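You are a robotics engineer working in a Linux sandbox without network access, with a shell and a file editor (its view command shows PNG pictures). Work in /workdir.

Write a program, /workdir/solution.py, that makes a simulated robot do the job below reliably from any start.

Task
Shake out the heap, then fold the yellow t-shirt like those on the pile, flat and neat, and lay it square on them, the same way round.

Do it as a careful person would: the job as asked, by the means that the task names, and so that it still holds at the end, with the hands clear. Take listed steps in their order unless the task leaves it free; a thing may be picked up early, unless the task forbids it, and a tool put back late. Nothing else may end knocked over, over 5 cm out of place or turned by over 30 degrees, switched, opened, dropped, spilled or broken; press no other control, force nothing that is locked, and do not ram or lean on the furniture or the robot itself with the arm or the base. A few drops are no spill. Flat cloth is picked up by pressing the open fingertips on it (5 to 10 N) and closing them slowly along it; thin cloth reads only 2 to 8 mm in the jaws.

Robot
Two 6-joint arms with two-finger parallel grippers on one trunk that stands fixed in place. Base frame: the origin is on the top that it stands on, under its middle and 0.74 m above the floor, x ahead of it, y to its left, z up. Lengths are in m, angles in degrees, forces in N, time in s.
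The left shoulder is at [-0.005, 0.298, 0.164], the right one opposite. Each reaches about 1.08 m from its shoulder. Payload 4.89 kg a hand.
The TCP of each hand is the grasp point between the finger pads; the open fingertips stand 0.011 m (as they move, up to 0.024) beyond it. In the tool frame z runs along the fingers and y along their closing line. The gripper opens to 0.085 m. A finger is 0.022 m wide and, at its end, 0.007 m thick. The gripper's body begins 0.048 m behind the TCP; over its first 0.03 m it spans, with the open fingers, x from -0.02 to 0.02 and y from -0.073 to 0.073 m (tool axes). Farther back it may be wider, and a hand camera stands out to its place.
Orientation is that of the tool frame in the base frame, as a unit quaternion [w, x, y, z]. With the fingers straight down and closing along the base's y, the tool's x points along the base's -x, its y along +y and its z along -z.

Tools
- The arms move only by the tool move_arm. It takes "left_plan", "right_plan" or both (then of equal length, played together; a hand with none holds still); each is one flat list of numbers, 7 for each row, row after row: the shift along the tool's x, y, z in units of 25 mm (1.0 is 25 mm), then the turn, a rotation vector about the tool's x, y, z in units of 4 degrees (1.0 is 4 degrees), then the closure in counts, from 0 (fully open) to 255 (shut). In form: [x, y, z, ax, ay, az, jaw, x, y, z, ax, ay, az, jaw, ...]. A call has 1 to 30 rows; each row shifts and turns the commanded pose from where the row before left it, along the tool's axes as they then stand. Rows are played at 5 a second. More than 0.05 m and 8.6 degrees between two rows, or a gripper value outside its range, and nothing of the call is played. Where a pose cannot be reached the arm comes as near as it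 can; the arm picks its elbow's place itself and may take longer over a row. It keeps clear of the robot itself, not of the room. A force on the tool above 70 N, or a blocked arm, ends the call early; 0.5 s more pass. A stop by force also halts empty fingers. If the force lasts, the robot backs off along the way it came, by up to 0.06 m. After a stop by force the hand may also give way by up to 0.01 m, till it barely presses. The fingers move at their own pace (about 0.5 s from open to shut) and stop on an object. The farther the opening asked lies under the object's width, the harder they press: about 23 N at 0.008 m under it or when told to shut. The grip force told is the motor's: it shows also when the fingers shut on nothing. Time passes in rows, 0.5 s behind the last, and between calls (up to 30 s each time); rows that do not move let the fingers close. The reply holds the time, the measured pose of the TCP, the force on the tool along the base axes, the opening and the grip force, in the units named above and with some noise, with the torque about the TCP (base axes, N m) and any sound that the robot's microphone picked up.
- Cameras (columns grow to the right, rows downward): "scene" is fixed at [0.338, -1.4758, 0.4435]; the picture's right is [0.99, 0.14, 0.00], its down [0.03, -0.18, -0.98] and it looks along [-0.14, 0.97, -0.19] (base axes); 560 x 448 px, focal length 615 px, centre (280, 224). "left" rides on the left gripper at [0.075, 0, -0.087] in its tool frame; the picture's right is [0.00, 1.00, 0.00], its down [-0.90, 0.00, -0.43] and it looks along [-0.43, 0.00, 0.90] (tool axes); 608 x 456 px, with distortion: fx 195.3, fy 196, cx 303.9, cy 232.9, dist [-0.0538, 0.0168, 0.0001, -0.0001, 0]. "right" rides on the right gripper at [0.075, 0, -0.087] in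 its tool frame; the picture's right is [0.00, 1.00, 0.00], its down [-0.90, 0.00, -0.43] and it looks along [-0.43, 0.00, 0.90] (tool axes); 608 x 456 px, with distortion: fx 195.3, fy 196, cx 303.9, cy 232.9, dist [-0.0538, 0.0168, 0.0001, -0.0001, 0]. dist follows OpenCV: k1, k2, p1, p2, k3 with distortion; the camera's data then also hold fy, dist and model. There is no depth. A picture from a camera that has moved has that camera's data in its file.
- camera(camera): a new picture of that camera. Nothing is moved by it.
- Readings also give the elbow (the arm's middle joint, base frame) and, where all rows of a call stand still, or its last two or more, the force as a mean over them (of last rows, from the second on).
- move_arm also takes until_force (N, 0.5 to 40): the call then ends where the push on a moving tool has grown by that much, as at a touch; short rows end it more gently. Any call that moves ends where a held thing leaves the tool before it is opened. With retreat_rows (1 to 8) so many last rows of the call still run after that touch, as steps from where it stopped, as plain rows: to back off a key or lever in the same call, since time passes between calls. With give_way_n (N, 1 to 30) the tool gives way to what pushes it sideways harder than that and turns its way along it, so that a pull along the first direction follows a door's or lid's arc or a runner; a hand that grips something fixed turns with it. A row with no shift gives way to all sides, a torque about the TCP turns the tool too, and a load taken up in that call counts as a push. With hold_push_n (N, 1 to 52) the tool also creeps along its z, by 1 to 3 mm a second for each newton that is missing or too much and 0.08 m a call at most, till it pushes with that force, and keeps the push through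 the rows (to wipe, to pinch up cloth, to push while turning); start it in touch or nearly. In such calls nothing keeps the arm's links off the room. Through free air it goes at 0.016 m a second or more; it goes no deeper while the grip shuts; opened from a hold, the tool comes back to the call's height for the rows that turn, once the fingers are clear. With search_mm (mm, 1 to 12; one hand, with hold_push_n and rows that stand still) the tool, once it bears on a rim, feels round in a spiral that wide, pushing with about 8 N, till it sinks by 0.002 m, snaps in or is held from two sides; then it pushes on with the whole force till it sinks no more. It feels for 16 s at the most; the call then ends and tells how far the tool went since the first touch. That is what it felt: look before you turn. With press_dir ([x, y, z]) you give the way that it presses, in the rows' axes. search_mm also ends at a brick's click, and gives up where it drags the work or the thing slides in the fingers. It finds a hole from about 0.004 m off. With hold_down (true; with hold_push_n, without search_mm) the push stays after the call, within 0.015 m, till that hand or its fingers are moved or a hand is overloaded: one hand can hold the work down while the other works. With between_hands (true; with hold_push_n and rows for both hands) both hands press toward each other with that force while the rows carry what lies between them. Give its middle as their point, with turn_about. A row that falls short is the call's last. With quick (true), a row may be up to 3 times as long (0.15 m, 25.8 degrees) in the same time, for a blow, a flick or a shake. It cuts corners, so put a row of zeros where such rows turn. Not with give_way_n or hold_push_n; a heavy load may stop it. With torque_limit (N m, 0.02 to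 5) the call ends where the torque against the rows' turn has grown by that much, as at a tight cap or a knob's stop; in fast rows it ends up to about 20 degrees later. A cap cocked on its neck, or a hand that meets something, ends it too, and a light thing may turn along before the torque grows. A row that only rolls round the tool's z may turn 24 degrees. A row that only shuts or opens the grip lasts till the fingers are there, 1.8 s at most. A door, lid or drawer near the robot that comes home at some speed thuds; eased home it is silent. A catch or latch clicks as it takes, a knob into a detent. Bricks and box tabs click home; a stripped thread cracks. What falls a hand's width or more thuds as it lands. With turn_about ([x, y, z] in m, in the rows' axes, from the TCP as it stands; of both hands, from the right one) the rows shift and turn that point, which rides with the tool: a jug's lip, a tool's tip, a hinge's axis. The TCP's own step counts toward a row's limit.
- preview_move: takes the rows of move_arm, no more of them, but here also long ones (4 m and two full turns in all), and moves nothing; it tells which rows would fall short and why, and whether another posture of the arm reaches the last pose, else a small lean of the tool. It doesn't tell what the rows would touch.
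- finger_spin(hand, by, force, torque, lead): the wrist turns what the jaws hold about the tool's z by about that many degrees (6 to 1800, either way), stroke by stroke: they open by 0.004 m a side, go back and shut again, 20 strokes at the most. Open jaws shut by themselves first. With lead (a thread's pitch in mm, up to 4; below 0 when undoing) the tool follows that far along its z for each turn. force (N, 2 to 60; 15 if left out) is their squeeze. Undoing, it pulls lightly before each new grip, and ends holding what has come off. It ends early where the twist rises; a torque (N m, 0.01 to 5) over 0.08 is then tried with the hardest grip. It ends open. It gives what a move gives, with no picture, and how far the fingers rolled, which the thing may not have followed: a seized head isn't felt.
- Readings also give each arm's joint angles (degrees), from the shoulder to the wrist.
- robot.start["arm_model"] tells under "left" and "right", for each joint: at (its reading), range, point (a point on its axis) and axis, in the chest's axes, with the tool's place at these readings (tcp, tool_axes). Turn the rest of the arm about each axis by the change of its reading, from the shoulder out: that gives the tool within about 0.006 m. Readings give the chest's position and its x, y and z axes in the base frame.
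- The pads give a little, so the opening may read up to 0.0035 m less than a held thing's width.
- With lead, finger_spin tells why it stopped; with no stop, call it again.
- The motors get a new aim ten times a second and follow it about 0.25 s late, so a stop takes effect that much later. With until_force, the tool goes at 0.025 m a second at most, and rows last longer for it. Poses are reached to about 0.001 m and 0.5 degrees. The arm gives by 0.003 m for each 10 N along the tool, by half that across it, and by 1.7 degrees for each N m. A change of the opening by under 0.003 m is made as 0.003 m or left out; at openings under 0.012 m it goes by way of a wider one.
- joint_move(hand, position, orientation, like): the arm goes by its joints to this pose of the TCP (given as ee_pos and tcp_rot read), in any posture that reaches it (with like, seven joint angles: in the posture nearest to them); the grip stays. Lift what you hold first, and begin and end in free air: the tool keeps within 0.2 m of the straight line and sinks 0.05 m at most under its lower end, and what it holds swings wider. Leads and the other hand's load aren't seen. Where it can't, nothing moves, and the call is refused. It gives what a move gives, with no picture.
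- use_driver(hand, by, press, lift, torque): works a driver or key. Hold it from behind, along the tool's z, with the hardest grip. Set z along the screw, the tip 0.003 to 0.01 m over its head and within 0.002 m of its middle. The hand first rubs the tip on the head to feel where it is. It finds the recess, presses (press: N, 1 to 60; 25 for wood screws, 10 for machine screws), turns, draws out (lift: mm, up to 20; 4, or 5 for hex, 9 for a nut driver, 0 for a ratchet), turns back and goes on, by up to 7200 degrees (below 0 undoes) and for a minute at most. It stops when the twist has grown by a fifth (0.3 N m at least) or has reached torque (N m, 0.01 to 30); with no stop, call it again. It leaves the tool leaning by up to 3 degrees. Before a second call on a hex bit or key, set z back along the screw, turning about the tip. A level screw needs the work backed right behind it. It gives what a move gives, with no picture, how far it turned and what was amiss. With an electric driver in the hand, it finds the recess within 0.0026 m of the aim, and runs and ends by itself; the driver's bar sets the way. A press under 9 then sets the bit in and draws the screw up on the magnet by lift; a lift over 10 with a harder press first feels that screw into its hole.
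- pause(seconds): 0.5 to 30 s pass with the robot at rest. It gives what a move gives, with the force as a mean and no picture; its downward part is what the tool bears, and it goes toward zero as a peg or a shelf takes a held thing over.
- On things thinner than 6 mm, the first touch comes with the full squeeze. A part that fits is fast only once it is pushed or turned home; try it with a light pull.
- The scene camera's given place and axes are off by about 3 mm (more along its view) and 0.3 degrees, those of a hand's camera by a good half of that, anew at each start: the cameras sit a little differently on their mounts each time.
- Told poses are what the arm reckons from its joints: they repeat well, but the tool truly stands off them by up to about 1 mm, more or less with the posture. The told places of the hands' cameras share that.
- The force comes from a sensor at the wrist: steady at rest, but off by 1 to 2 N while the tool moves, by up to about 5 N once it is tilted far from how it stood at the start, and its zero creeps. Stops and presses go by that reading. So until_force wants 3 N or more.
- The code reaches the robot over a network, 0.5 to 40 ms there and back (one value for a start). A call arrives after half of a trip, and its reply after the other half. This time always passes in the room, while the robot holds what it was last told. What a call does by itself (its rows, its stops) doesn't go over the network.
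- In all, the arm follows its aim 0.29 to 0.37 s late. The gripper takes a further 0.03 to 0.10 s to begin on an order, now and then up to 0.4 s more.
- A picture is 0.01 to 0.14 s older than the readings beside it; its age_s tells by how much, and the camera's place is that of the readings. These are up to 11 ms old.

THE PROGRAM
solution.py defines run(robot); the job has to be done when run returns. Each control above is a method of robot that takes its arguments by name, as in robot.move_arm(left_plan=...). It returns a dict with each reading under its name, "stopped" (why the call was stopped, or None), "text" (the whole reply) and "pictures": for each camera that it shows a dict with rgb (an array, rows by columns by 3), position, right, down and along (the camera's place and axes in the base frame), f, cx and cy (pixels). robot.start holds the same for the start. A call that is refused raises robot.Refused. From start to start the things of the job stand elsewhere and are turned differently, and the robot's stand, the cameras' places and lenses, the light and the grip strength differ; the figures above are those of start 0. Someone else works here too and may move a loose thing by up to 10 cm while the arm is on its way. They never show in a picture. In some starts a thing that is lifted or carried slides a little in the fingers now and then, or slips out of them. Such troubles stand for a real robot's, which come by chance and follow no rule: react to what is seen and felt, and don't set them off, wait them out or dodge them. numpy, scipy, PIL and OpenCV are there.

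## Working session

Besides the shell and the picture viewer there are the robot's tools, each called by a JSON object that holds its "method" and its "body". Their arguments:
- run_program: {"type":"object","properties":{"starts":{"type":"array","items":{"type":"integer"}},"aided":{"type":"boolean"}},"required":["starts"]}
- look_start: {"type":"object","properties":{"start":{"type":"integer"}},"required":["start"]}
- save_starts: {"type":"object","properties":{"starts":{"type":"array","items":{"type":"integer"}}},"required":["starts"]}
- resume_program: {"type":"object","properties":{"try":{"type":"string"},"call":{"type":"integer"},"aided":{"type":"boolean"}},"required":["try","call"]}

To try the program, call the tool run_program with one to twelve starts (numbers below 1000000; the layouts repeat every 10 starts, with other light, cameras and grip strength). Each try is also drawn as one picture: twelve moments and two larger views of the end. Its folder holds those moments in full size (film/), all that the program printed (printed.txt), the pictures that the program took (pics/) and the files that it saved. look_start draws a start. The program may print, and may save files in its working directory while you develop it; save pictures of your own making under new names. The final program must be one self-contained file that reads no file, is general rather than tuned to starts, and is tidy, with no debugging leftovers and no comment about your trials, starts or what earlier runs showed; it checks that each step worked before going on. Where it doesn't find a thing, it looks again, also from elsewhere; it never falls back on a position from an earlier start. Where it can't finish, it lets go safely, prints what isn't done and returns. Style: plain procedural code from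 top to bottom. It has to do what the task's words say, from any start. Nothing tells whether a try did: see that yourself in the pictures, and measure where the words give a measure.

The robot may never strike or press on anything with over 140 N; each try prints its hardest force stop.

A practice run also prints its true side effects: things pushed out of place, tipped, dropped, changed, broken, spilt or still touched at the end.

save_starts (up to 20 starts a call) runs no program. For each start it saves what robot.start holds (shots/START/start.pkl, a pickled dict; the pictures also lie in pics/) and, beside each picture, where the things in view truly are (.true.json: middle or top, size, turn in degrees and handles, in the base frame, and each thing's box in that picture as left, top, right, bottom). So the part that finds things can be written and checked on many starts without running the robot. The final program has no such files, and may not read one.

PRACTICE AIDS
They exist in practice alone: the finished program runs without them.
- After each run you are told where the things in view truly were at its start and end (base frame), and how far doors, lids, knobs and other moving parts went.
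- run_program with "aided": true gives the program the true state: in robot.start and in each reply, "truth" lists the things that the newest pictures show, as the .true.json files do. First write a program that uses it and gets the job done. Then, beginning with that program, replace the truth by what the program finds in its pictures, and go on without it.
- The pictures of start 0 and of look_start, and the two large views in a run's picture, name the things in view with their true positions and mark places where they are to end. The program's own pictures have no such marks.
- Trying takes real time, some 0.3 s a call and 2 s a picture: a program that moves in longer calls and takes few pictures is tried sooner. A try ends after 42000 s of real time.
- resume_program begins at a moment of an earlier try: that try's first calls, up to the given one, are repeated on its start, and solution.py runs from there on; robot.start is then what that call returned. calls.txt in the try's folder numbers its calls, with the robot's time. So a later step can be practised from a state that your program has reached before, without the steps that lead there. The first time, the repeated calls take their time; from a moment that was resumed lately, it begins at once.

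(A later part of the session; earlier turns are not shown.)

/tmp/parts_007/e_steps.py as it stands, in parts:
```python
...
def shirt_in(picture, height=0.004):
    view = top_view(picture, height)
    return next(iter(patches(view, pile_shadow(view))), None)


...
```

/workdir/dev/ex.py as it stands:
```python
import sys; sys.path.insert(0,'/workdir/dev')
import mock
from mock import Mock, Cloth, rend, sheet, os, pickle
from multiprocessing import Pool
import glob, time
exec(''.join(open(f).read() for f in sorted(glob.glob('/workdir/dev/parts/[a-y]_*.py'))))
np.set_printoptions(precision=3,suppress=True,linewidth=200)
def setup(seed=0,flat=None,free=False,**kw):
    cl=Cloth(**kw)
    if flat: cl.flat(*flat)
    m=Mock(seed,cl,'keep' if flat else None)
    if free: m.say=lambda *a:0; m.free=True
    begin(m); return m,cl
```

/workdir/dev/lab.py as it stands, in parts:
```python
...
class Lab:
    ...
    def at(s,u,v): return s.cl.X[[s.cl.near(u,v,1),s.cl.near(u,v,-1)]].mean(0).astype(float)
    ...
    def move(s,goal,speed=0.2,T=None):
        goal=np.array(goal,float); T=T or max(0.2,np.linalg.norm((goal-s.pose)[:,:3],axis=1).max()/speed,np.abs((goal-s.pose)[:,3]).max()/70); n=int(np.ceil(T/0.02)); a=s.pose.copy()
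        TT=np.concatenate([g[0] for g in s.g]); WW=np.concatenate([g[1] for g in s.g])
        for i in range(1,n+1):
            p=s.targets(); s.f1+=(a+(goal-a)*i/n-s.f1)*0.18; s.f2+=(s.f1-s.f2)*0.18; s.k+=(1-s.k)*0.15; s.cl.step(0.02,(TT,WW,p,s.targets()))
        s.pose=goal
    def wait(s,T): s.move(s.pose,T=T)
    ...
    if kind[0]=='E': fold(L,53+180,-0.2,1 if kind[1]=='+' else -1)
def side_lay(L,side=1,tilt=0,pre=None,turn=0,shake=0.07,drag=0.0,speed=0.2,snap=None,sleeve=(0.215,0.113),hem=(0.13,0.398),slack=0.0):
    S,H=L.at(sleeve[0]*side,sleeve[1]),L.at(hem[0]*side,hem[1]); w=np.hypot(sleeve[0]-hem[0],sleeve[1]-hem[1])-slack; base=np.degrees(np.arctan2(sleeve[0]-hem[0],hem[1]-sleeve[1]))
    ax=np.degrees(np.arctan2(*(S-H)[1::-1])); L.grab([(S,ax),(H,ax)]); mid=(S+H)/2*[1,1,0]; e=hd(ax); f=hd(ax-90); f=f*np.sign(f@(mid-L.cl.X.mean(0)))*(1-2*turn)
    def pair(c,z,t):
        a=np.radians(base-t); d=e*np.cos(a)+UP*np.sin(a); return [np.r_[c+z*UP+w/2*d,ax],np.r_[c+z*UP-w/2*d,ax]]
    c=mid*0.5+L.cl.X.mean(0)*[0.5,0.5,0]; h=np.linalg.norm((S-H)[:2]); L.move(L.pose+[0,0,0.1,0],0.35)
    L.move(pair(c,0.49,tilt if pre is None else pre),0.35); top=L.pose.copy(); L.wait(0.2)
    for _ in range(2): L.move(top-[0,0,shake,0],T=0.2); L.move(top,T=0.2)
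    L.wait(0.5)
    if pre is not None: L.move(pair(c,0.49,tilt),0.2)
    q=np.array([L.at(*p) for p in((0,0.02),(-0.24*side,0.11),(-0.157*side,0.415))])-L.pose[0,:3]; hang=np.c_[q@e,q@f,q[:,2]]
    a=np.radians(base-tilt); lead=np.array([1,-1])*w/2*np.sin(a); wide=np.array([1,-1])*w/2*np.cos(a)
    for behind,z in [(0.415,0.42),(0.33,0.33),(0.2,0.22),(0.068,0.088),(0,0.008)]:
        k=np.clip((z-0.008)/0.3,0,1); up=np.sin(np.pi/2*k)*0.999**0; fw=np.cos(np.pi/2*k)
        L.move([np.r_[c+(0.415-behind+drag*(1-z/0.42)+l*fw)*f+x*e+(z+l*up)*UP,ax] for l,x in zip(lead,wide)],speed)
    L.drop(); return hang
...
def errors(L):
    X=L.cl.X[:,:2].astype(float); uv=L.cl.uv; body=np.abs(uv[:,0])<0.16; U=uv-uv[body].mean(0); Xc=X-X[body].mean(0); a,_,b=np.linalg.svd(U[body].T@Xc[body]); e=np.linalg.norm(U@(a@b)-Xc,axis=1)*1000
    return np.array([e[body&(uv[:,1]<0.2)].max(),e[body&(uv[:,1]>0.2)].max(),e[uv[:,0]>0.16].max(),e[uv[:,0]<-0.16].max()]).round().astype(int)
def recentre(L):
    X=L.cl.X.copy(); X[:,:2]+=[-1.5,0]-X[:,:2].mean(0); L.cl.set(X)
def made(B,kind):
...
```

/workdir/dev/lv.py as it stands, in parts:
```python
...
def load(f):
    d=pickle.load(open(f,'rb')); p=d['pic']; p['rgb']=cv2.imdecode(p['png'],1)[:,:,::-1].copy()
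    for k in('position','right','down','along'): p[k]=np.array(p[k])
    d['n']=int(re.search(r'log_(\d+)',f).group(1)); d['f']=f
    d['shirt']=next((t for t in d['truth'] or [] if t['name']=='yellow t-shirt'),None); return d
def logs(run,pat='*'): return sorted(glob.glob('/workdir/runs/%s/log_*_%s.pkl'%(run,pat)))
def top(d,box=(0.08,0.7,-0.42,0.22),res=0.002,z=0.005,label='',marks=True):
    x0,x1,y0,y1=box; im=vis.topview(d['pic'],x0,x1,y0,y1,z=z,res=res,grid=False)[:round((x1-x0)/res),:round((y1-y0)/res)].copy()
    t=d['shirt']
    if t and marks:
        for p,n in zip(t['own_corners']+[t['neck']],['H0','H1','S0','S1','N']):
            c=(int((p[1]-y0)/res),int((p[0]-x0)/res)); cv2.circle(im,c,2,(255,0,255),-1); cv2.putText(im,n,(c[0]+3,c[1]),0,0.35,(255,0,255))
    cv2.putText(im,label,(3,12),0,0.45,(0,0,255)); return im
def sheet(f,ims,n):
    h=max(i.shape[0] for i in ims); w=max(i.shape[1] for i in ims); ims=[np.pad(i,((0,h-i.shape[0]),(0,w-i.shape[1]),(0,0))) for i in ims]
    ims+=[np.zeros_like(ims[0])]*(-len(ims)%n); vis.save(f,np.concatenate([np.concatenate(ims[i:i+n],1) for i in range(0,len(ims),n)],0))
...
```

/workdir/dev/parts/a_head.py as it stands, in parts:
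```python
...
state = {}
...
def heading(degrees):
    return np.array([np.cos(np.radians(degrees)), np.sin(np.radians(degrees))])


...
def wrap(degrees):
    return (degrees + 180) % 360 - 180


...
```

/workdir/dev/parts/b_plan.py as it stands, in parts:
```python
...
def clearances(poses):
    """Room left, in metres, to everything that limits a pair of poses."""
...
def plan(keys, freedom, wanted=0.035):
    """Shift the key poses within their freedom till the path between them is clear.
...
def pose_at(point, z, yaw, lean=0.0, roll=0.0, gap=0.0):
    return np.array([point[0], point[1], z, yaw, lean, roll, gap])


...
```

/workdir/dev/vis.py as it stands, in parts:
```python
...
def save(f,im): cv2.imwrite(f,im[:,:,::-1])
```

View /tmp/a.png

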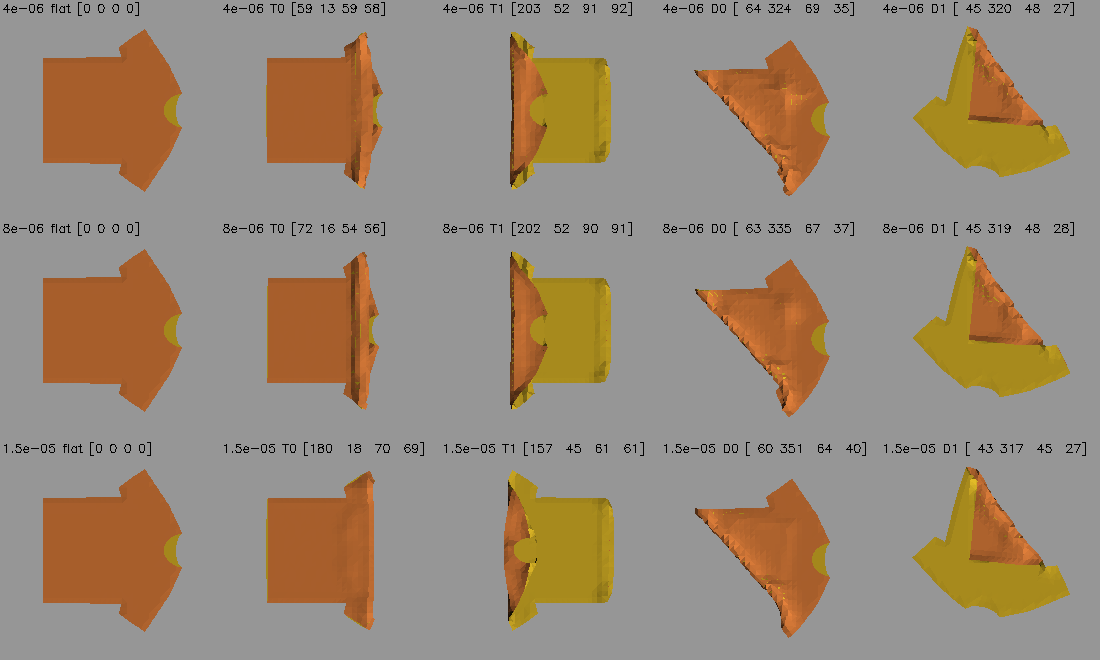

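```bash
cd /workdir/dev; cat > l4.py <<'EOF'
from lab import *
import itertools
OPS=dict(s=side_lay,h=hem_lay)
def one(a):
    B,kind,seq=a; L=made(B,kind)
    for op,kw in seq:
        try: OPS[op](L,**kw)
        except KeyError: return np.array([999]*4)
        recentre(L)
    return errors(L)
BS=(4e-6,8e-6,1.5e-5)
def table(variants,kinds):
    with Pool(2) as p:
        for name,seq in variants:
            R=np.array(p.map(one,[(B,k,seq) for k in kinds for B in BS],1)).reshape(len(kinds),len(BS),4)
            print('%-34s'%name,' | '.join(k+' '+' '.join('%d/%d/%d'%(r[0],r[1],r[2:].max()) for r in rr) for k,rr in zip(kinds,R)),' good',((R[...,:2].max(-1)<20)&(R[...,2:].max(-1)<40)).sum(),flush=True)
if __name__=='__main__':
    table([('hem turn %d pre %.2f'%(t,p),[('h',dict(turn=t,pre=p,drag=0.05))]) for t in(0,1) for p in(0,0.2)],('flat','T0','T1'))
    table([('side turn %d tilt %d pre %s'%(t,a,p),[('s',dict(turn=t,tilt=a,pre=p,drag=0.04))]) for t in(0,1) for a,p in((0,None),(10,None),(18,None),(10,45),(0,45))],('flat','T0','T1','D0','D1'))
EOF
time python l4.py
```

```text
hem turn 0 pre 0.00                flat 7/5/81 4/5/47 3/5/49 | T0 3/5/85 3/5/50 4/5/4 | T1 3/36/72 3/37/72 4/7/4  good 2
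hem turn 0 pre 0.20                flat 4/6/89 4/6/3 4/6/3 | T0 4/6/3 4/6/3 4/5/3 | T1 20/37/20 3/38/3 4/6/3  good 6
hem turn 1 pre 0.00                flat 3/5/24 3/4/41 4/6/3 | T0 8/4/30 4/5/3 4/6/3 | T1 3/3/32 7/3/65 3/4/61  good 6
hem turn 1 pre 0.20                flat 3/5/3 3/4/3 4/6/3 | T0 14/4/45 3/5/3 4/7/3 | T1 3/4/4 3/4/3 3/4/3  good 8
side turn 0 tilt 0 pre None        flat 50/13/25 69/9/31 2/2/2 | T0 2/3/3 2/2/2 2/2/2 | T1 161/42/85 3/30/4 2/25/3 | D0 59/59/21 57/47/18 4/4/5 | D1 15/33/26 4/3/5 3/3/4  good 7
side turn 0 tilt 10 pre None       flat 1/3/2 1/2/2 1/2/2 | T0 2/3/3 2/2/2 1/2/2 | T1 3/45/5 3/28/4 2/3/3 | D0 7/126/8 5/120/6 3/34/4 | D1 3/10/4 3/2/4 2/2/2  good 10
side turn 0 tilt 18 pre None       flat 4/49/5 2/3/3 2/3/3 | T0 3/21/4 2/3/3 2/3/3 | T1 5/70/6 4/60/5 2/4/4 | D0 12/163/13 8/149/9 11/145/12 | D1 2/3/3 2/3/3 2/3/3  good 8
side turn 0 tilt 10 pre 45         flat 3/3/47 1/2/2 1/2/2 | T0 2/3/3 2/2/2 1/2/2 | T1 3/32/4 3/27/4 2/3/3 | D0 11/132/12 10/131/58 10/108/11 | D1 2/5/4 3/2/4 2/2/3  good 9
side turn 0 tilt 0 pre 45          flat 2/3/3 2/2/2 2/2/2 | T0 63/6/19 2/2/2 2/2/2 | T1 141/42/75 163/41/88 2/25/3 | D0 4/79/6 7/99/9 4/4/5 | D1 3/10/4 3/3/5 3/3/4  good 9
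Still running in the background as job /tmp/bash_jobs.1000/21f04893f5af (pid 5633).
```

```bash
sleep 240; cat /tmp/bash_jobs.1000/21f04893f5af/stdout /tmp/bash_jobs.1000/21f04893f5af/stderr; cat /tmp/bash_jobs.1000/21f04893f5af/rc
```

```text
hem turn 0 pre 0.00                flat 7/5/81 4/5/47 3/5/49 | T0 3/5/85 3/5/50 4/5/4 | T1 3/36/72 3/37/72 4/7/4  good 2
hem turn 0 pre 0.20                flat 4/6/89 4/6/3 4/6/3 | T0 4/6/3 4/6/3 4/5/3 | T1 20/37/20 3/38/3 4/6/3  good 6
hem turn 1 pre 0.00                flat 3/5/24 3/4/41 4/6/3 | T0 8/4/30 4/5/3 4/6/3 | T1 3/3/32 7/3/65 3/4/61  good 6
hem turn 1 pre 0.20                flat 3/5/3 3/4/3 4/6/3 | T0 14/4/45 3/5/3 4/7/3 | T1 3/4/4 3/4/3 3/4/3  good 8
side turn 0 tilt 0 pre None        flat 50/13/25 69/9/31 2/2/2 | T0 2/3/3 2/2/2 2/2/2 | T1 161/42/85 3/30/4 2/25/3 | D0 59/59/21 57/47/18 4/4/5 | D1 15/33/26 4/3/5 3/3/4  good 7
side turn 0 tilt 10 pre None       flat 1/3/2 1/2/2 1/2/2 | T0 2/3/3 2/2/2 1/2/2 | T1 3/45/5 3/28/4 2/3/3 | D0 7/126/8 5/120/6 3/34/4 | D1 3/10/4 3/2/4 2/2/2  good 10
side turn 0 tilt 18 pre None       flat 4/49/5 2/3/3 2/3/3 | T0 3/21/4 2/3/3 2/3/3 | T1 5/70/6 4/60/5 2/4/4 | D0 12/163/13 8/149/9 11/145/12 | D1 2/3/3 2/3/3 2/3/3  good 8
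side turn 0 tilt 10 pre 45         flat 3/3/47 1/2/2 1/2/2 | T0 2/3/3 2/2/2 1/2/2 | T1 3/32/4 3/27/4 2/3/3 | D0 11/132/12 10/131/58 10/108/11 | D1 2/5/4 3/2/4 2/2/3  good 9
side turn 0 tilt 0 pre 45          flat 2/3/3 2/2/2 2/2/2 | T0 63/6/19 2/2/2 2/2/2 | T1 141/42/75 163/41/88 2/25/3 | D0 4/79/6 7/99/9 4/4/5 | D1 3/10/4 3/3/5 3/3/4  good 9
side turn 1 tilt 0 pre None        flat 2/3/3 2/3/3 2/3/2 | T0 2/50/2 2/56/2 1/3/3 | T1 109/11/60 65/5/24 2/2/2 | D0 3/3/4 3/3/5 2/3/4 | D1 2/59/3 3/60/4 3/74/3  good 8
side turn 1 tilt 10 pre None       flat 2/43/3 2/3/2 1/3/2 | T0 2/3/3 2/3/3 2/3/2 | T1 62/6/25 3/3/4 1/2/3 | D0 12/157/13 12/153/14 6/92/8 | D1 2/3/4 3/62/4 6/93/7  good 8
side turn 1 tilt 18 pre None       flat 2/4/4 2/3/3 2/3/3 | T0 2/3/2 3/3/4 2/3/3 | T1 3/3/5 15/4/35 2/3/4 | D0 11/156/12 15/182/16 8/144/9 | D1 5/71/6 5/97/6 8/139/8  good 9
side turn 1 tilt 10 pre 45         flat 2/3/3 2/3/3 1/3/2 | T0 2/3/3 2/3/3 2/3/3 | T1 20/6/21 3/3/25 1/2/3 | D0 10/125/11 9/121/11 4/4/6 | D1 4/57/22 5/65/5 2/20/3  good 9
side turn 1 tilt 0 pre 45          flat 2/4/4 2/3/3 2/3/2 | T0 2/60/2 2/56/3 2/3/2 | T1 134/12/64 126/9/55 2/2/2 | D0 2/38/4 3/3/4 2/3/4 | D1 3/62/4 3/3/4 2/31/3  good 8

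real	14m35.114s
user	26m43.250s
sys	0m1.519s
0
```

```bash
cd /workdir/dev; python - <<'EOF'
s=open('lab.py').read()
s=s.replace("def side_lay(L,side=1,tilt=0,pre=None,","def side_lay(L,side=1,tilt=0,pre=None,drape=0,")
s=s.replace("    q=np.array([L.at(*p) for p in((0,0.02),(-0.24*side","    if drape:\n        L.move(pair(c,0.42,tilt),speed); L.move(pair(c-drape*f,0.42-drape,tilt),speed); L.wait(0.2); L.move(pair(c,0.47,tilt),speed); L.wait(0.3)\n    q=np.array([L.at(*p) for p in((0,0.02),(-0.24*side")
open('lab.py','w').write(s)
EOF
cat > l5.py <<'EOF'
from l4 import *
table([('side turn %d tilt %d drape %s'%(t,a,p),[('s',dict(turn=t,tilt=a,drape=p,drag=0.04))]) for a,p in((0,0.25),(6,0.25)) for t in(0,1)],('flat','T0','T1','D0','D1'))
table([('side turn %d tilt %d'%(t,a),[('s',dict(turn=t,tilt=a,drag=0.04))]) for a in(-6,) for t in(0,1)],('D0','D1'))
EOF
time python l5.py
```

```text
side turn 0 tilt 0 drape 0.25      flat 3/4/3 2/3/2 2/2/2 | T0 104/7/40 2/2/2 2/2/2 | T1 158/41/86 3/30/4 2/25/3 | D0 6/52/8 5/59/6 4/4/5 | D1 3/31/4 4/3/5 3/3/4  good 8
side turn 1 tilt 0 drape 0.25      flat 2/58/2 2/3/2 2/3/2 | T0 2/50/3 2/56/3 2/3/3 | T1 136/11/69 66/5/24 2/2/2 | D0 3/3/5 3/3/4 2/3/4 | D1 3/59/4 3/66/4 3/4/4  good 8
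side turn 0 tilt 6 drape 0.25      flat 2/3/2 2/3/2 2/2/2 | T0 2/3/2 2/2/2 2/2/2 | T1 4/45/4 3/29/4 1/3/3 | D0 10/102/12 8/57/11 4/4/5 | D1 3/49/26 2/30/3 2/2/3  good 9
side turn 1 tilt 6 drape 0.25      flat 1/42/3 2/3/3 1/3/2 | T0 1/50/2 2/3/3 2/3/3 | T1 11/4/28 3/3/25 1/2/2 | D0 10/126/12 16/182/18 3/3/4 | D1 5/81/6 3/58/5 2/21/3  good 8
side turn 0 tilt -6                D0 42/55/27 24/49/31 83/11/40 | D1 43/16/55 94/42/32 69/26/19  good 0
side turn 1 tilt -6                D0 2/3/47 2/3/3 2/3/3 | D1 3/64/4 4/65/5 2/3/3  good 3
real	8m27.023s
user	15m32.702s
sys	0m1.006s
```

```bash
cd /workdir/dev; cat > v4.py <<'EOF'
from lv import *
import ex
ims=[]; keep=[]
for run in sys.argv[1:]:
    for f in logs(run,'look_*')[2:]:
        d=load(f)
        if d['pic']['position'][0]>0.3 and d['pic']['position'][1]<0.06 and d['pile']:
            ex.state['pile']=d['pile']; sh=ex.shirt_in(d['pic'])
            if sh and sh['area']>0.0 and not any(w.startswith('fold') for w in d['where']):
                ims.append(top(d,(0.08,0.7,-0.42,0.2),res=0.003,label='%s #%d'%(run[-2:],d['n']))); keep.append(f)
sheet('/tmp/a.png',ims,8); pickle.dump(keep,open('/tmp/keep.pkl','wb')); print(len(ims))
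EOF
python v4.py 007_start25 007_start27 007_start28 007_start30 007_start31 007_start32 007_start33 007_start34 007_start35
```

```text
75
```

View /tmp/a.png

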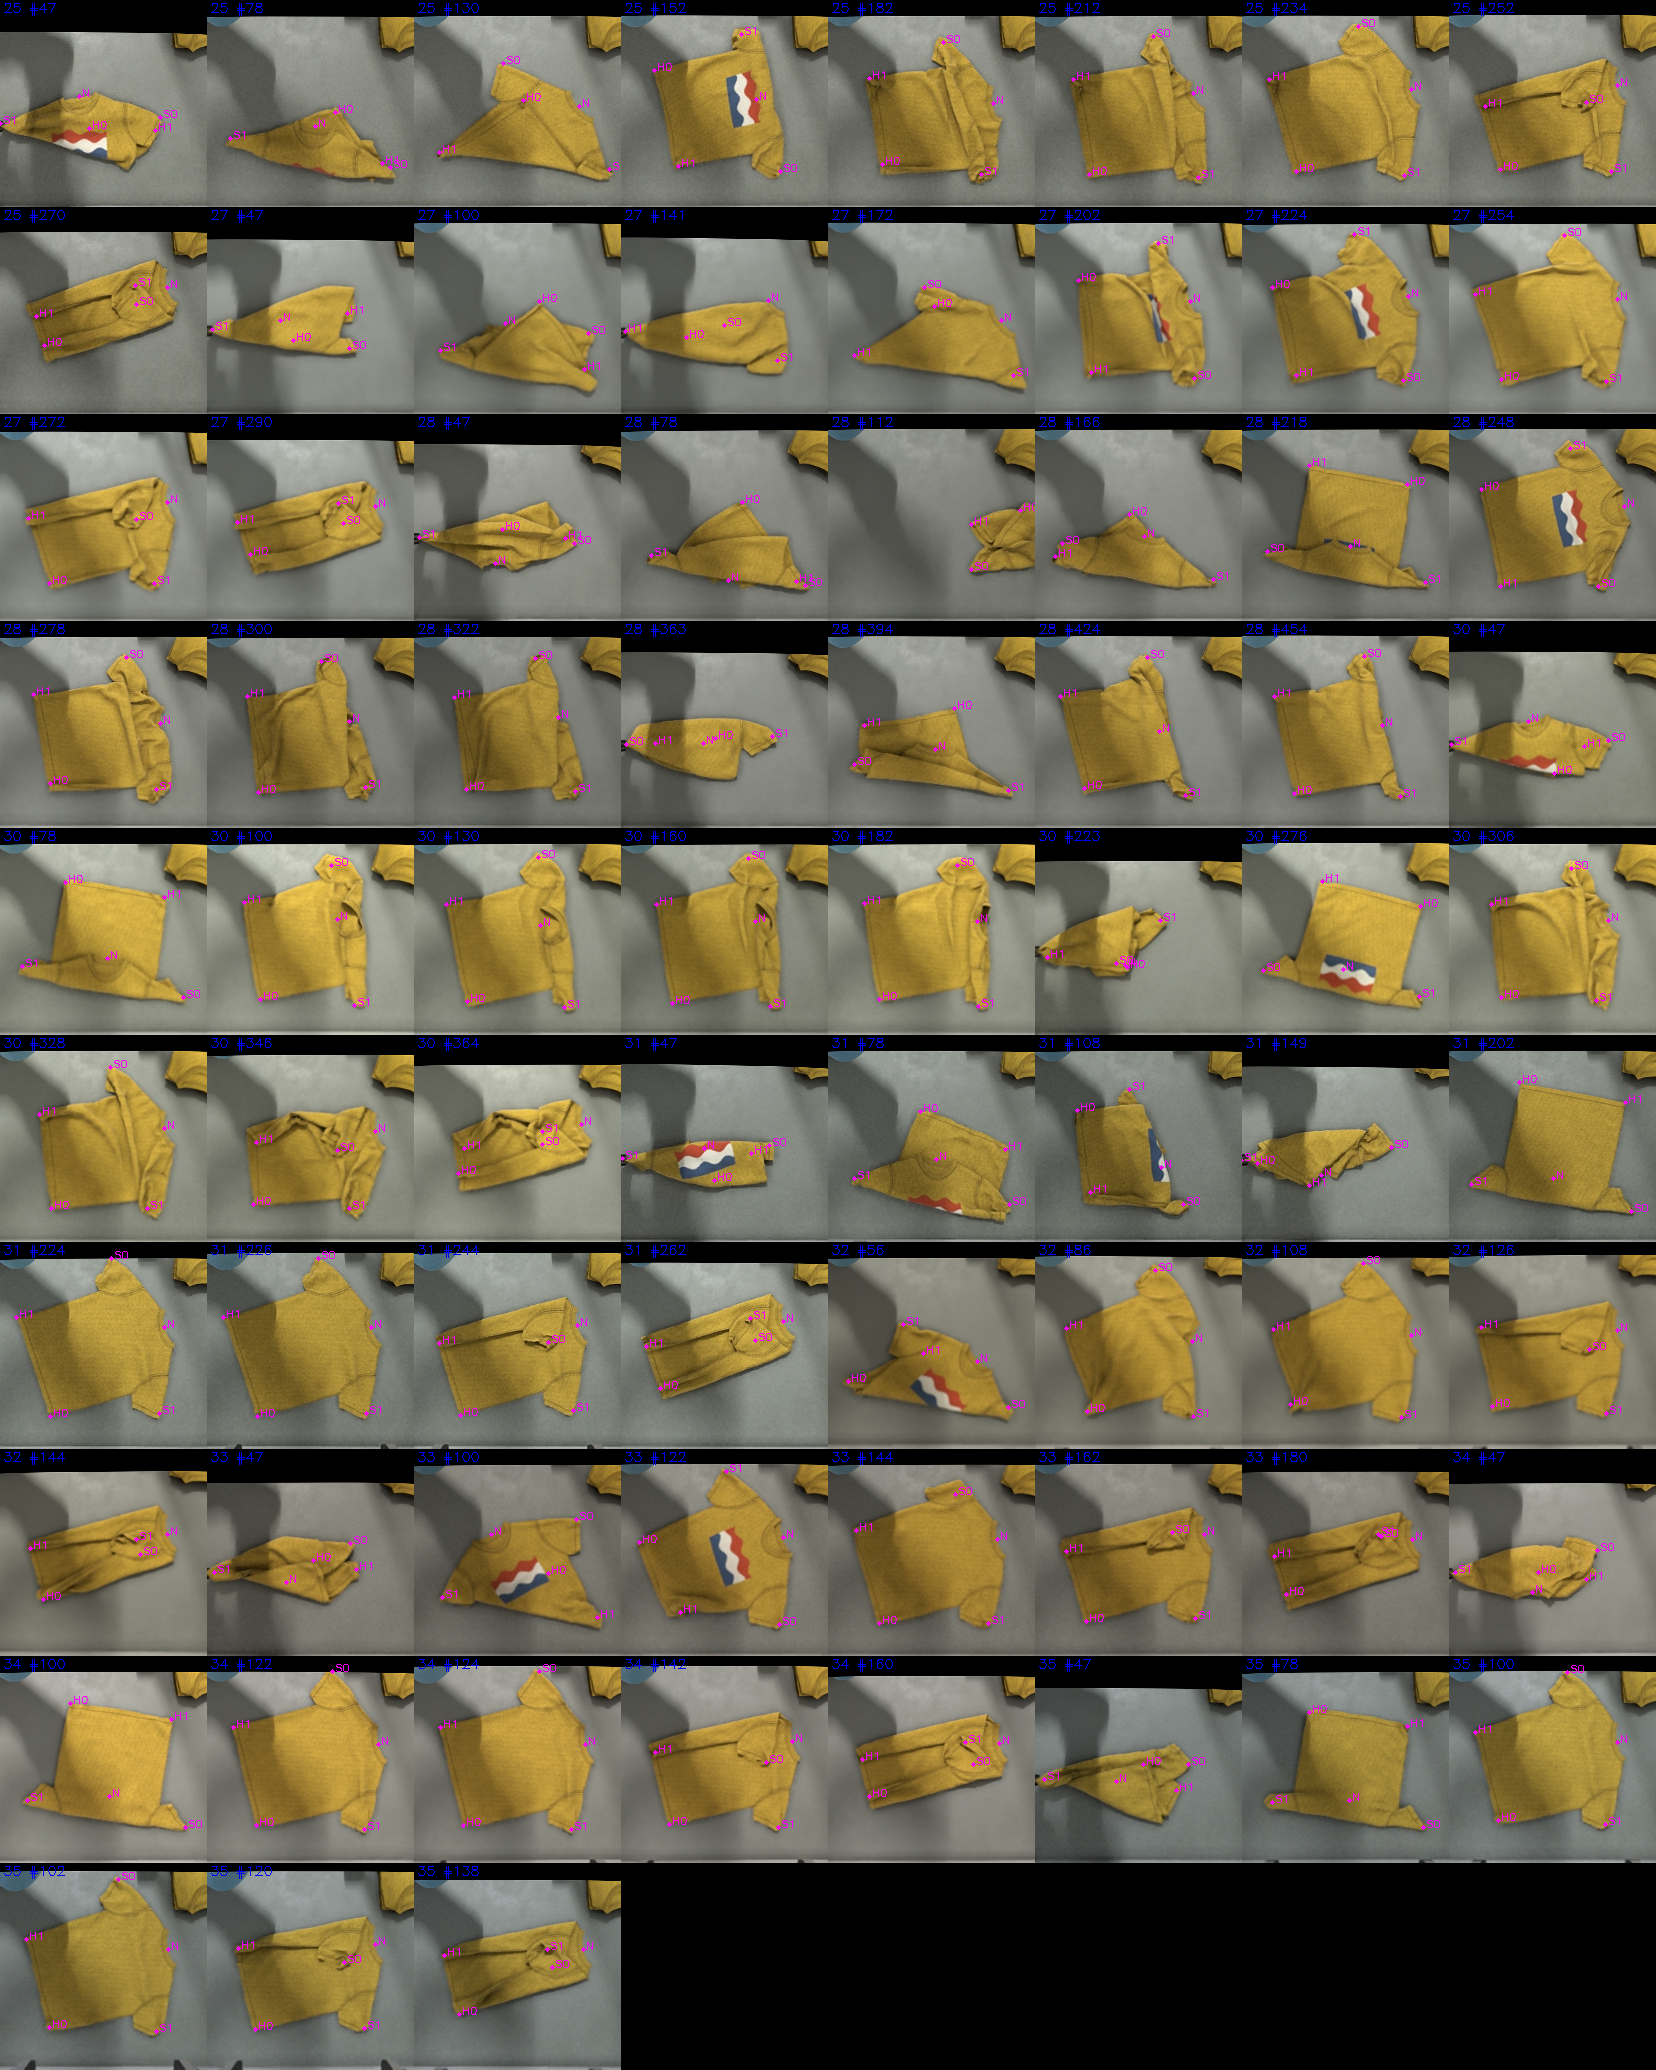

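```bash
cd /workdir/dev; cat v2.py v3.py; ls ../runs/007_start31 | tail -32; tail -22 ../runs/007_start31/printed.txt | cut -c1-420
```

```text
from lv import *
def crop(d,r=55):
    u=vis.project(d['pic'],d['shirt']['centre']); return cv2.resize(cv2.getRectSubPix(d['pic']['rgb'],(2*r,2*r),tuple(map(float,u))),(260,260),interpolation=cv2.INTER_CUBIC)
ims=[]
for k in (25,31,32,33,34,35):
    run='007_start%d'%k
    fs=[f for f in logs(run,'*') if 'draw_onto' in f or 'let_go' in f or 'end' in f]
    L=[load(f) for f in logs(run,'look_*')]
    pk=[d for d in L if d['pic']['position'][0]>0.3][-1]
    c=pk['shirt']['centre']
    ims.append(top(pk,(c[0]-0.15,c[0]+0.15,c[1]-0.15,c[1]+0.15),0.3/260,0.02,'%d top %.3f'%(k,pk['shirt']['top_z']),False))
    ims.append(crop(load([f for f in fs if 'draw_onto' in f and 'scene' in f][0])))
    d=load([f for f in fs if 'draw_onto' in f and 'right' in f][0]); ims.append(cv2.resize(d['pic']['rgb'][30:430,104:504],(260,260)))
    ims.append(crop(load([f for f in fs if 'scene' in f][-1])))
    d=load([f for f in fs if 'right' in f][-1]); c=d['pile']['centre']; ims.append(top(d,(c[0]-0.15,c[0]+0.15,c[1]-0.15,c[1]+0.15),0.3/260,0.062,'top %.3f'%d['shirt']['top_z'],False))
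sheet('/tmp/c.png',ims,5)
from lv import *
import os
for k in (25,27,28,30,31,32,33,34,35):
    run='007_start%d'%k; print(k, load(logs(run,'*scene')[0])['pic']['position'].round(2))
    fs=logs(run,'*')
    for i,f in enumerate(fs):
        if 'lift_and_shake_scene' in f:
            d=load(f)
            if 'lay_sideways' not in d['where']: continue
            t=d['shirt'] or load(fs[i+1])['shirt']; P=np.array(t['own_corners']+[t['neck']])
            L,R=d['poses'][0,:3],d['poses'][1,:3]; e=(L-R)*[1,1,0]; e/=np.linalg.norm(e); n=np.cross(e,[0,0,1])
            Q=np.stack([(P-L)@e,(P-L)@n,P[:,2]-L[2]],1)
            if Q[0,2]<Q[1,2]: Q=Q[[1,0,2,3,4]]
            if Q[2,2]<Q[3,2]: Q=Q[[0,1,3,2,4]]
            nxt=load([g for g in fs[i:] if 'look' in g][0])['shirt']
            print('   #%d'%d['n'],'span %.3f'%np.linalg.norm(L-R),' '.join('%s[%4.0f %4.0f %4.0f]'%(nm,*(q*1000)) for nm,q in zip(['Hn','Hf','Sn','Sf','N'],Q)),'-> open',nxt['lies_open'],'top',nxt['top_z'])
log_266_x-pinch_left.pkl
log_267_x-pinch_right.pkl
log_269_x-pinch_left.pkl
log_270_x-pinch_right.pkl
log_272_x-pinch_right.pkl
log_274_x-pinch_right.pkl
log_276_x-pinch_right.pkl
log_278_x-fold_over_scene.pkl
log_279_x-fold_over_left.pkl
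log_280_x-fold_over_right.pkl
log_282_x-let_go_scene.pkl
log_283_x-let_go_left.pkl
log_284_x-let_go_right.pkl
log_286_look_left.pkl
log_288_look_left.pkl
log_290_still_there_right.pkl
log_292_x-pinch_right.pkl
log_294_x-pinch_right.pkl
log_296_x-pinch_right.pkl
log_298_x-draw_onto_pile_scene.pkl
log_299_x-draw_onto_pile_left.pkl
log_300_x-draw_onto_pile_right.pkl
log_302_x-draw_onto_pile_scene.pkl
log_303_x-draw_onto_pile_left.pkl
log_304_x-draw_onto_pile_right.pkl
log_306_x-let_go_scene.pkl
log_307_x-let_go_right.pkl
log_309_end_scene.pkl
log_310_end_left.pkl
pics
printed.txt
solution.py
 288.9  8572 #288    truth {'name': 'yellow t-shirt', 'centre': [0.425, -0.206, 0.014], 'top_z': 0.041, 'own_corners': [[0.511, -0.276, 0.011], [0.41, -0.314, 0.016], [0.45, -0.207, 0.018], [0.477, -0.173, 0.017]], 'lies_open': 0.29, 'neck': [0.447, -0.308, 0.009]}
 288.9  8572 #288    truth {'name': 'folded yellow t-shirt', 'centre': [0.109, 0.188, 0.031], 'size': [0.189, 0.229, 0.021], 'yaw': -93.0, 'tilt': 0, 'foot_top_z': [0.021, 0.042]}
 288.9  8572 #288    truth {'name': 'folded yellow t-shirt', 'centre': [0.108, 0.189, 0.01], 'size': [0.189, 0.229, 0.021], 'yaw': -95.0, 'tilt': 0, 'foot_top_z': [-0.002, 0.022]}
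 288.9  8572 #288    pile {'heading': -2.175, 'back': [0.008, 0.194], 'length': 0.211, 'width': 0.176, 'centre': [0.113, 0.19], 'ragged': 0.001, 'fill': 0.955}
 288.9  8572 #288 >> draw_onto_pile
 296.3  8596 #291     take/pinch 3 | r [0.4058, -0.145, 0.0527] F [-0.4, 0.2, 0.7] 0.0602
 298.4  8640 #293     take/pinch 1 | r [0.4071, -0.1457, 0.0274] F [-0.4, 0.8, 2.2] 0.0605 stopped in row 1 (right hand): the force on the tool changed by as much as was asked; the commanded pose now lies on the row's line, as far along as the tool got
 301.1  8741 #295     take/pinch 3 | r [0.407, -0.1454, 0.0305] F [0.9, -1.3, 7.1] 0.0083
 305.9  8900 #297     draw_onto_pile 19 | l [0.1622, 0.8517, 0.3721] F [-0.1, -0.1, -0.6] 0.0400 | r [0.4072, 0.2454, 0.0478] F [-0.3, 1.3, 0.6] 0.0077
 310.6  9108 #301     draw_onto_pile 19 | l [0.1663, 0.8447, 0.3731] F [-0.1, 0.2, -0.5] 0.0400 | r [0.0195, 0.193, 0.0762] F [0.7, -0.1, 0.8] 0.0077
 313.0  9174 #305     draw_onto_pile/let_go 6 | r [-0.0029, 0.1937, 0.1587] F [0.3, -0.1, 0.0] 0.0237
 314.7  9182 #308     look/travel 13 | l [0.1748, 0.7941, 0.3612] F [-0.4, 0.3, -0.5] 0.0851 | r [0.0347, 0.1511, 0.168] F [-0.4, 0.2, 0.7] 0.0403 right hand out of reach, approached as far as the arm can: row 1 (row 1: the arm would meet the robot's body; short by 0.007 m and 1.0 degrees)
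 314.7  9182 #308 travel TROUBLE a hand did not get to its place
 314.7  9182 #308 look TROUBLE a hand did not get to its place
TIME UP before a hand did not get to its place
 314.7  9183 #309    truth {'name': 'yellow t-shirt', 'centre': [0.089, 0.186, 0.059], 'top_z': 0.09, 'own_corners': [[0.189, 0.227, 0.053], [0.182, 0.143, 0.056], [0.093, 0.208, 0.059], [0.078, 0.247, 0.062]], 'lies_open': 0.24, 'neck': [0.176, 0.165, 0.047]}
 314.7  9183 #309    truth {'name': 'folded yellow t-shirt', 'centre': [0.109, 0.188, 0.031], 'size': [0.189, 0.229, 0.021], 'yaw': -93.0, 'tilt': 0, 'foot_top_z': [0.021, 0.042]}
 314.7  9183 #309    truth {'name': 'folded yellow t-shirt', 'centre': [0.108, 0.189, 0.01], 'size': [0.189, 0.229, 0.021], 'yaw': -95.0, 'tilt': 0, 'foot_top_z': [-0.002, 0.022]}
 314.7  9184 #310    truth {'name': 'yellow t-shirt', 'centre': [0.089, 0.186, 0.059], 'top_z': 0.09, 'own_corners': [[0.189, 0.227, 0.053], [0.182, 0.143, 0.056], [0.093, 0.208, 0.059], [0.078, 0.247, 0.062]], 'lies_open': 0.24, 'neck': [0.176, 0.165, 0.047]}
 314.7  9184 #310    truth {'name': 'folded yellow t-shirt', 'centre': [0.109, 0.188, 0.031], 'size': [0.189, 0.229, 0.021], 'yaw': -93.0, 'tilt': 0, 'foot_top_z': [0.021, 0.042]}
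 314.7  9184 #310    truth {'name': 'folded yellow t-shirt', 'centre': [0.108, 0.189, 0.01], 'size': [0.189, 0.229, 0.021], 'yaw': -95.0, 'tilt': 0, 'foot_top_z': [-0.002, 0.022]}
 314.7  9184 #310 end
```

```bash
cd /workdir/dev; python v2.py && echo ok
```

```text
ok
```

View /tmp/c.png

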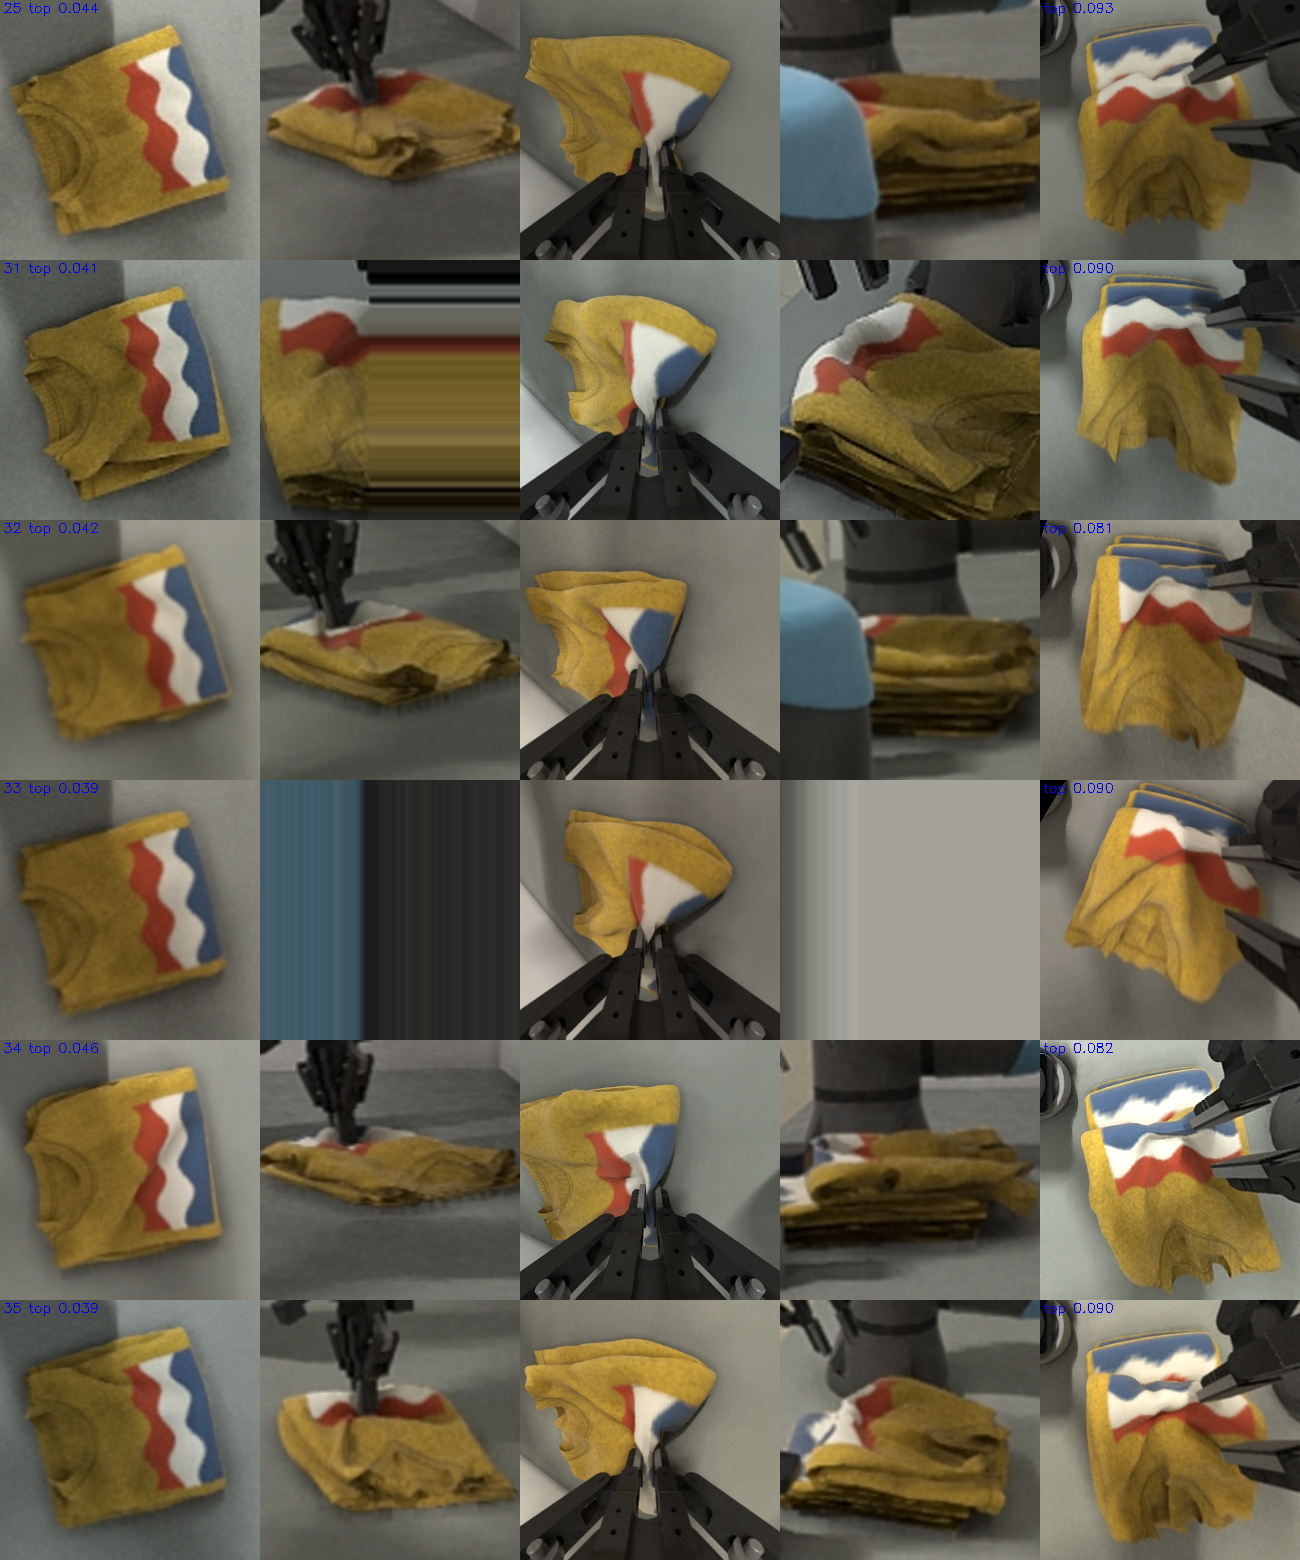

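```bash
cd /workdir/dev; cat > g5.py <<'EOF'
from ex import *
import json
piles=[]
for s in range(20):
    T=None
    for f in glob.glob('/workdir/shots/%d/pics/*.true.json'%s):
        d=json.load(open(f)); d=d if isinstance(d,list) else d.get('things',d)
        for t in d:
            if t['name'].startswith('folded') and t['centre'][2]>0.02: T=t
    if T: piles.append((T['centre'][0],T['centre'][1],wrap(T['yaw']+90)))
piles=np.array(piles); print(piles); np.save('piles.npy',piles)
names=['far','near','rad','wr','spin','mast','own','wall','table']; names=['L'+n for n in names]+['R'+n for n in names]+['b%d'%i for i in range(11)]
def best(p,along,half,z,tilt,swap=False):
    f,n=heading(p[2]),heading(p[2]+90); pts=[p[:2]+along*f+s*half*n for s in((-1,1) if swap else (1,-1))]; R=[]
    for a in(90,-90):
        for b in(90,-90):
            for l0 in(-1,0,1):
              for l1 in(-1,0,1):
                key=[pose_at(pts[0],z,p[2]+a,l0*tilt/2,gap=0.02),pose_at(pts[1],z,p[2]+b,l1*tilt/2,gap=0.02)]
                k,room,cost=plan([key,key],[[(0,0,0,8,tilt/2,tilt/2)]*2]*2,0.025); R.append((cost,room,k[0]))
    c,room,k=min(R,key=lambda r:r[0]); return room,k,names[clearances(k).argmin()]
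if __name__=='__main__':
  for p in piles[:10]:
    print(p)
    for label,a in(('back',(-0.09,0.065,0.06,30)),('front',(0.09,0.07,0.06,20)),('high',(-0.1,0.07,0.26,30))):
        room,k,n=best(p,*a); print('   ',label,'%.3f'%room,n,k[:,3:6].round().ravel())
EOF
time python g5.py
```

```text
[[  0.151   0.176 -15.   ]]
[  0.151   0.176 -15.   ]
    back 0.025 Lown [-107.   -1.   20.   74.   21.   -7.]
    front 0.064 b6 [-105.  -10.    0.   75.  -10.    0.]
    high 0.025 Lown [-105.  -15.    1.   75.    0.    0.]
real	0m9.356s
user	0m9.205s
sys	0m0.124s
```

```bash
cd /workdir/dev; ls ../shots ../shots/1 ../shots/1/pics; grep -h "folded yellow" ../runs/007_start*/printed.txt | grep "0.031\]" | sed 's/.*centre.: \[\([^]]*\)\].*yaw.: \([-0-9.]*\).*/\1, \2/' | sort | uniq -c
```

```text
../shots:
0
1
10
11
12
13
14
15
16
17
18
19
2
3
4
5
6
7
8
9

../shots/1:
pics
start.pkl

../shots/1/pics:
000_left.json
000_left.png
000_left.true.json
000_right.json
000_right.png
000_right.true.json
000_scene.json
000_scene.png
000_scene.true.json
      5 0.09, 0.182, 0.031, -95.0
      2 0.097, 0.211, 0.031, -78.0
      7 0.099, 0.179, 0.031, -77.0
      7 0.109, 0.188, 0.031, -93.0
      1 0.117, 0.197, 0.031, -72.0
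      5 0.122, 0.216, 0.031, -76.0
      9 0.123, 0.176, 0.031, -81.0
      1 0.123, 0.204, 0.031, -93.0
      2 0.125, 0.206, 0.031, -107.0
      4 0.13, 0.205, 0.031, -107.0
      6 0.148, 0.191, 0.031, -111.0
      7 0.151, 0.176, 0.031, -105.0
```

```bash
cd /workdir/dev; python - <<'EOF'
s=open('g5.py').read()
i=s.index('piles=[]'); j=s.index('names=')
s=s[:i]+'''piles=np.array([(0.09,0.182,-5),(0.097,0.211,12),(0.099,0.179,13),(0.109,0.188,-3),(0.117,0.197,18),(0.122,0.216,14),(0.123,0.176,9),(0.123,0.204,-3),(0.125,0.206,-17),(0.13,0.205,-17),(0.148,0.191,-21),(0.151,0.176,-15),(0.085,0.22,-20),(0.085,0.17,20)])
'''+s[j:]
s=s.replace('piles[:10]','piles'); open('g5.py','w').write(s)
EOF
time python g5.py
```

```text
[ 0.09   0.182 -5.   ]
    back 0.025 b8 [ 82. -13.  -8. -94. -20.  12.]
    front 0.030 Lown [-95. -10.   0.  85. -10.   0.]
    high 0.037 Lrad [-95.   0.   0.  85.  15.   0.]
[ 0.097  0.211 12.   ]
    back 0.025 Lown [-77.  25.   6. 102.  15.   0.]
    front 0.025 Lown [-79. -12.  18. 102. -11.  -1.]
    high 0.033 Rmast [-78.   0.   0. 102.   0.   0.]
[ 0.099  0.179 13.   ]
    back 0.025 Lown [-77.  16.   1. 103.  15.   0.]
    front 0.025 Lown [-78.  -0.   9. 103. -10.   0.]
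    high 0.040 Rmast [-77. -15.   0. 103.   0.   0.]
[ 0.109  0.188 -3.   ]
    back 0.025 b8 [ 84. -15. -10. -92. -22.  12.]
    front 0.035 Lown [-93. -10.   0.  87. -10.   0.]
    high 0.027 Rmast [-93.   0.   0.  87.   0.   0.]
[ 0.117  0.197 18.   ]
    back 0.025 Lown [-72.  19.   3. 108.  15.   0.]
    front 0.025 Lown [-71.  -1.  13. 108. -13.  -1.]
    high 0.030 Lown [-72. -15.   0. 108.   0.   0.]
[ 0.122  0.216 14.   ]
    back 0.025 Lown [-74.  29.   9. 104.  15.   0.]
    front 0.025 Lown [-77. -13.  14. 104. -10.   0.]
    high 0.033 Lrad [-76.   0.   0. 104.   0.   0.]
[0.123 0.176 9.   ]
    back 0.025 Lown [-81.  20.   6.  99.  15.   0.]
    front 0.025 Lown [-81. -10.   0.  99. -10.   0.]
    high 0.038 Lown [-81. -15.   0.  99.   0.   0.]
[ 0.123  0.204 -3.   ]
    back 0.025 Lown [ 84. -18. -14.  88.  23. -14.]
    front 0.035 Lown [-93. -10.   0.  87. -10.   0.]
    high 0.028 b8 [ 87. -15.   0.  87.  15.   0.]
[  0.125   0.206 -17.   ]
    back 0.025 Lown [  74.  -22.  -25. -103.  -31.   10.]
    front 0.054 b6 [-107.  -10.    0.   73.  -10.    0.]
    high 0.025 Lown [-107.    0.    9.   73.  -15.    3.]
[  0.13    0.205 -17.   ]
    back 0.025 Lown [ 74. -25. -27.  74.  24. -12.]
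    front 0.054 b6 [-107.  -10.    0.   73.  -10.    0.]
    high 0.025 Lown [-107.   -0.    9.   73.  -15.    3.]
[  0.148   0.191 -21.   ]
    back 0.025 Lown [-112.  -31.   26.   68.   12.  -12.]
    front 0.054 b6 [-111.  -10.    0.   69.  -10.    0.]
    high 0.025 Lown [-111.  -17.    5.   69.    0.    0.]
[  0.151   0.176 -15.   ]
    back 0.025 Lown [-107.   -1.   20.   74.   21.   -7.]
    front 0.064 b6 [-105.  -10.    0.   75.  -10.    0.]
    high 0.025 Lown [-105.  -15.    1.   75.    0.    0.]
[  0.085   0.22  -20.   ]
    back 0.024 Lown [ 66. -21. -26.  71.  26.  -6.]
    front 0.034 Lown [-110.  -10.    0.   70.  -10.    0.]
    high 0.025 Lrad [ 70. -20.  -3.  70.  16.  -2.]
[ 0.085  0.17  20.   ]
    back 0.024 Rmast [-70.  15.   0. 109.  23.   7.]
    front 0.025 Lown [-73. -10.  15. 110. -10.   0.]
    high 0.044 Rmast [-70. -15.   0. 110.  15.   0.]
real	1m55.669s
user	1m55.136s
sys	0m0.106s
```

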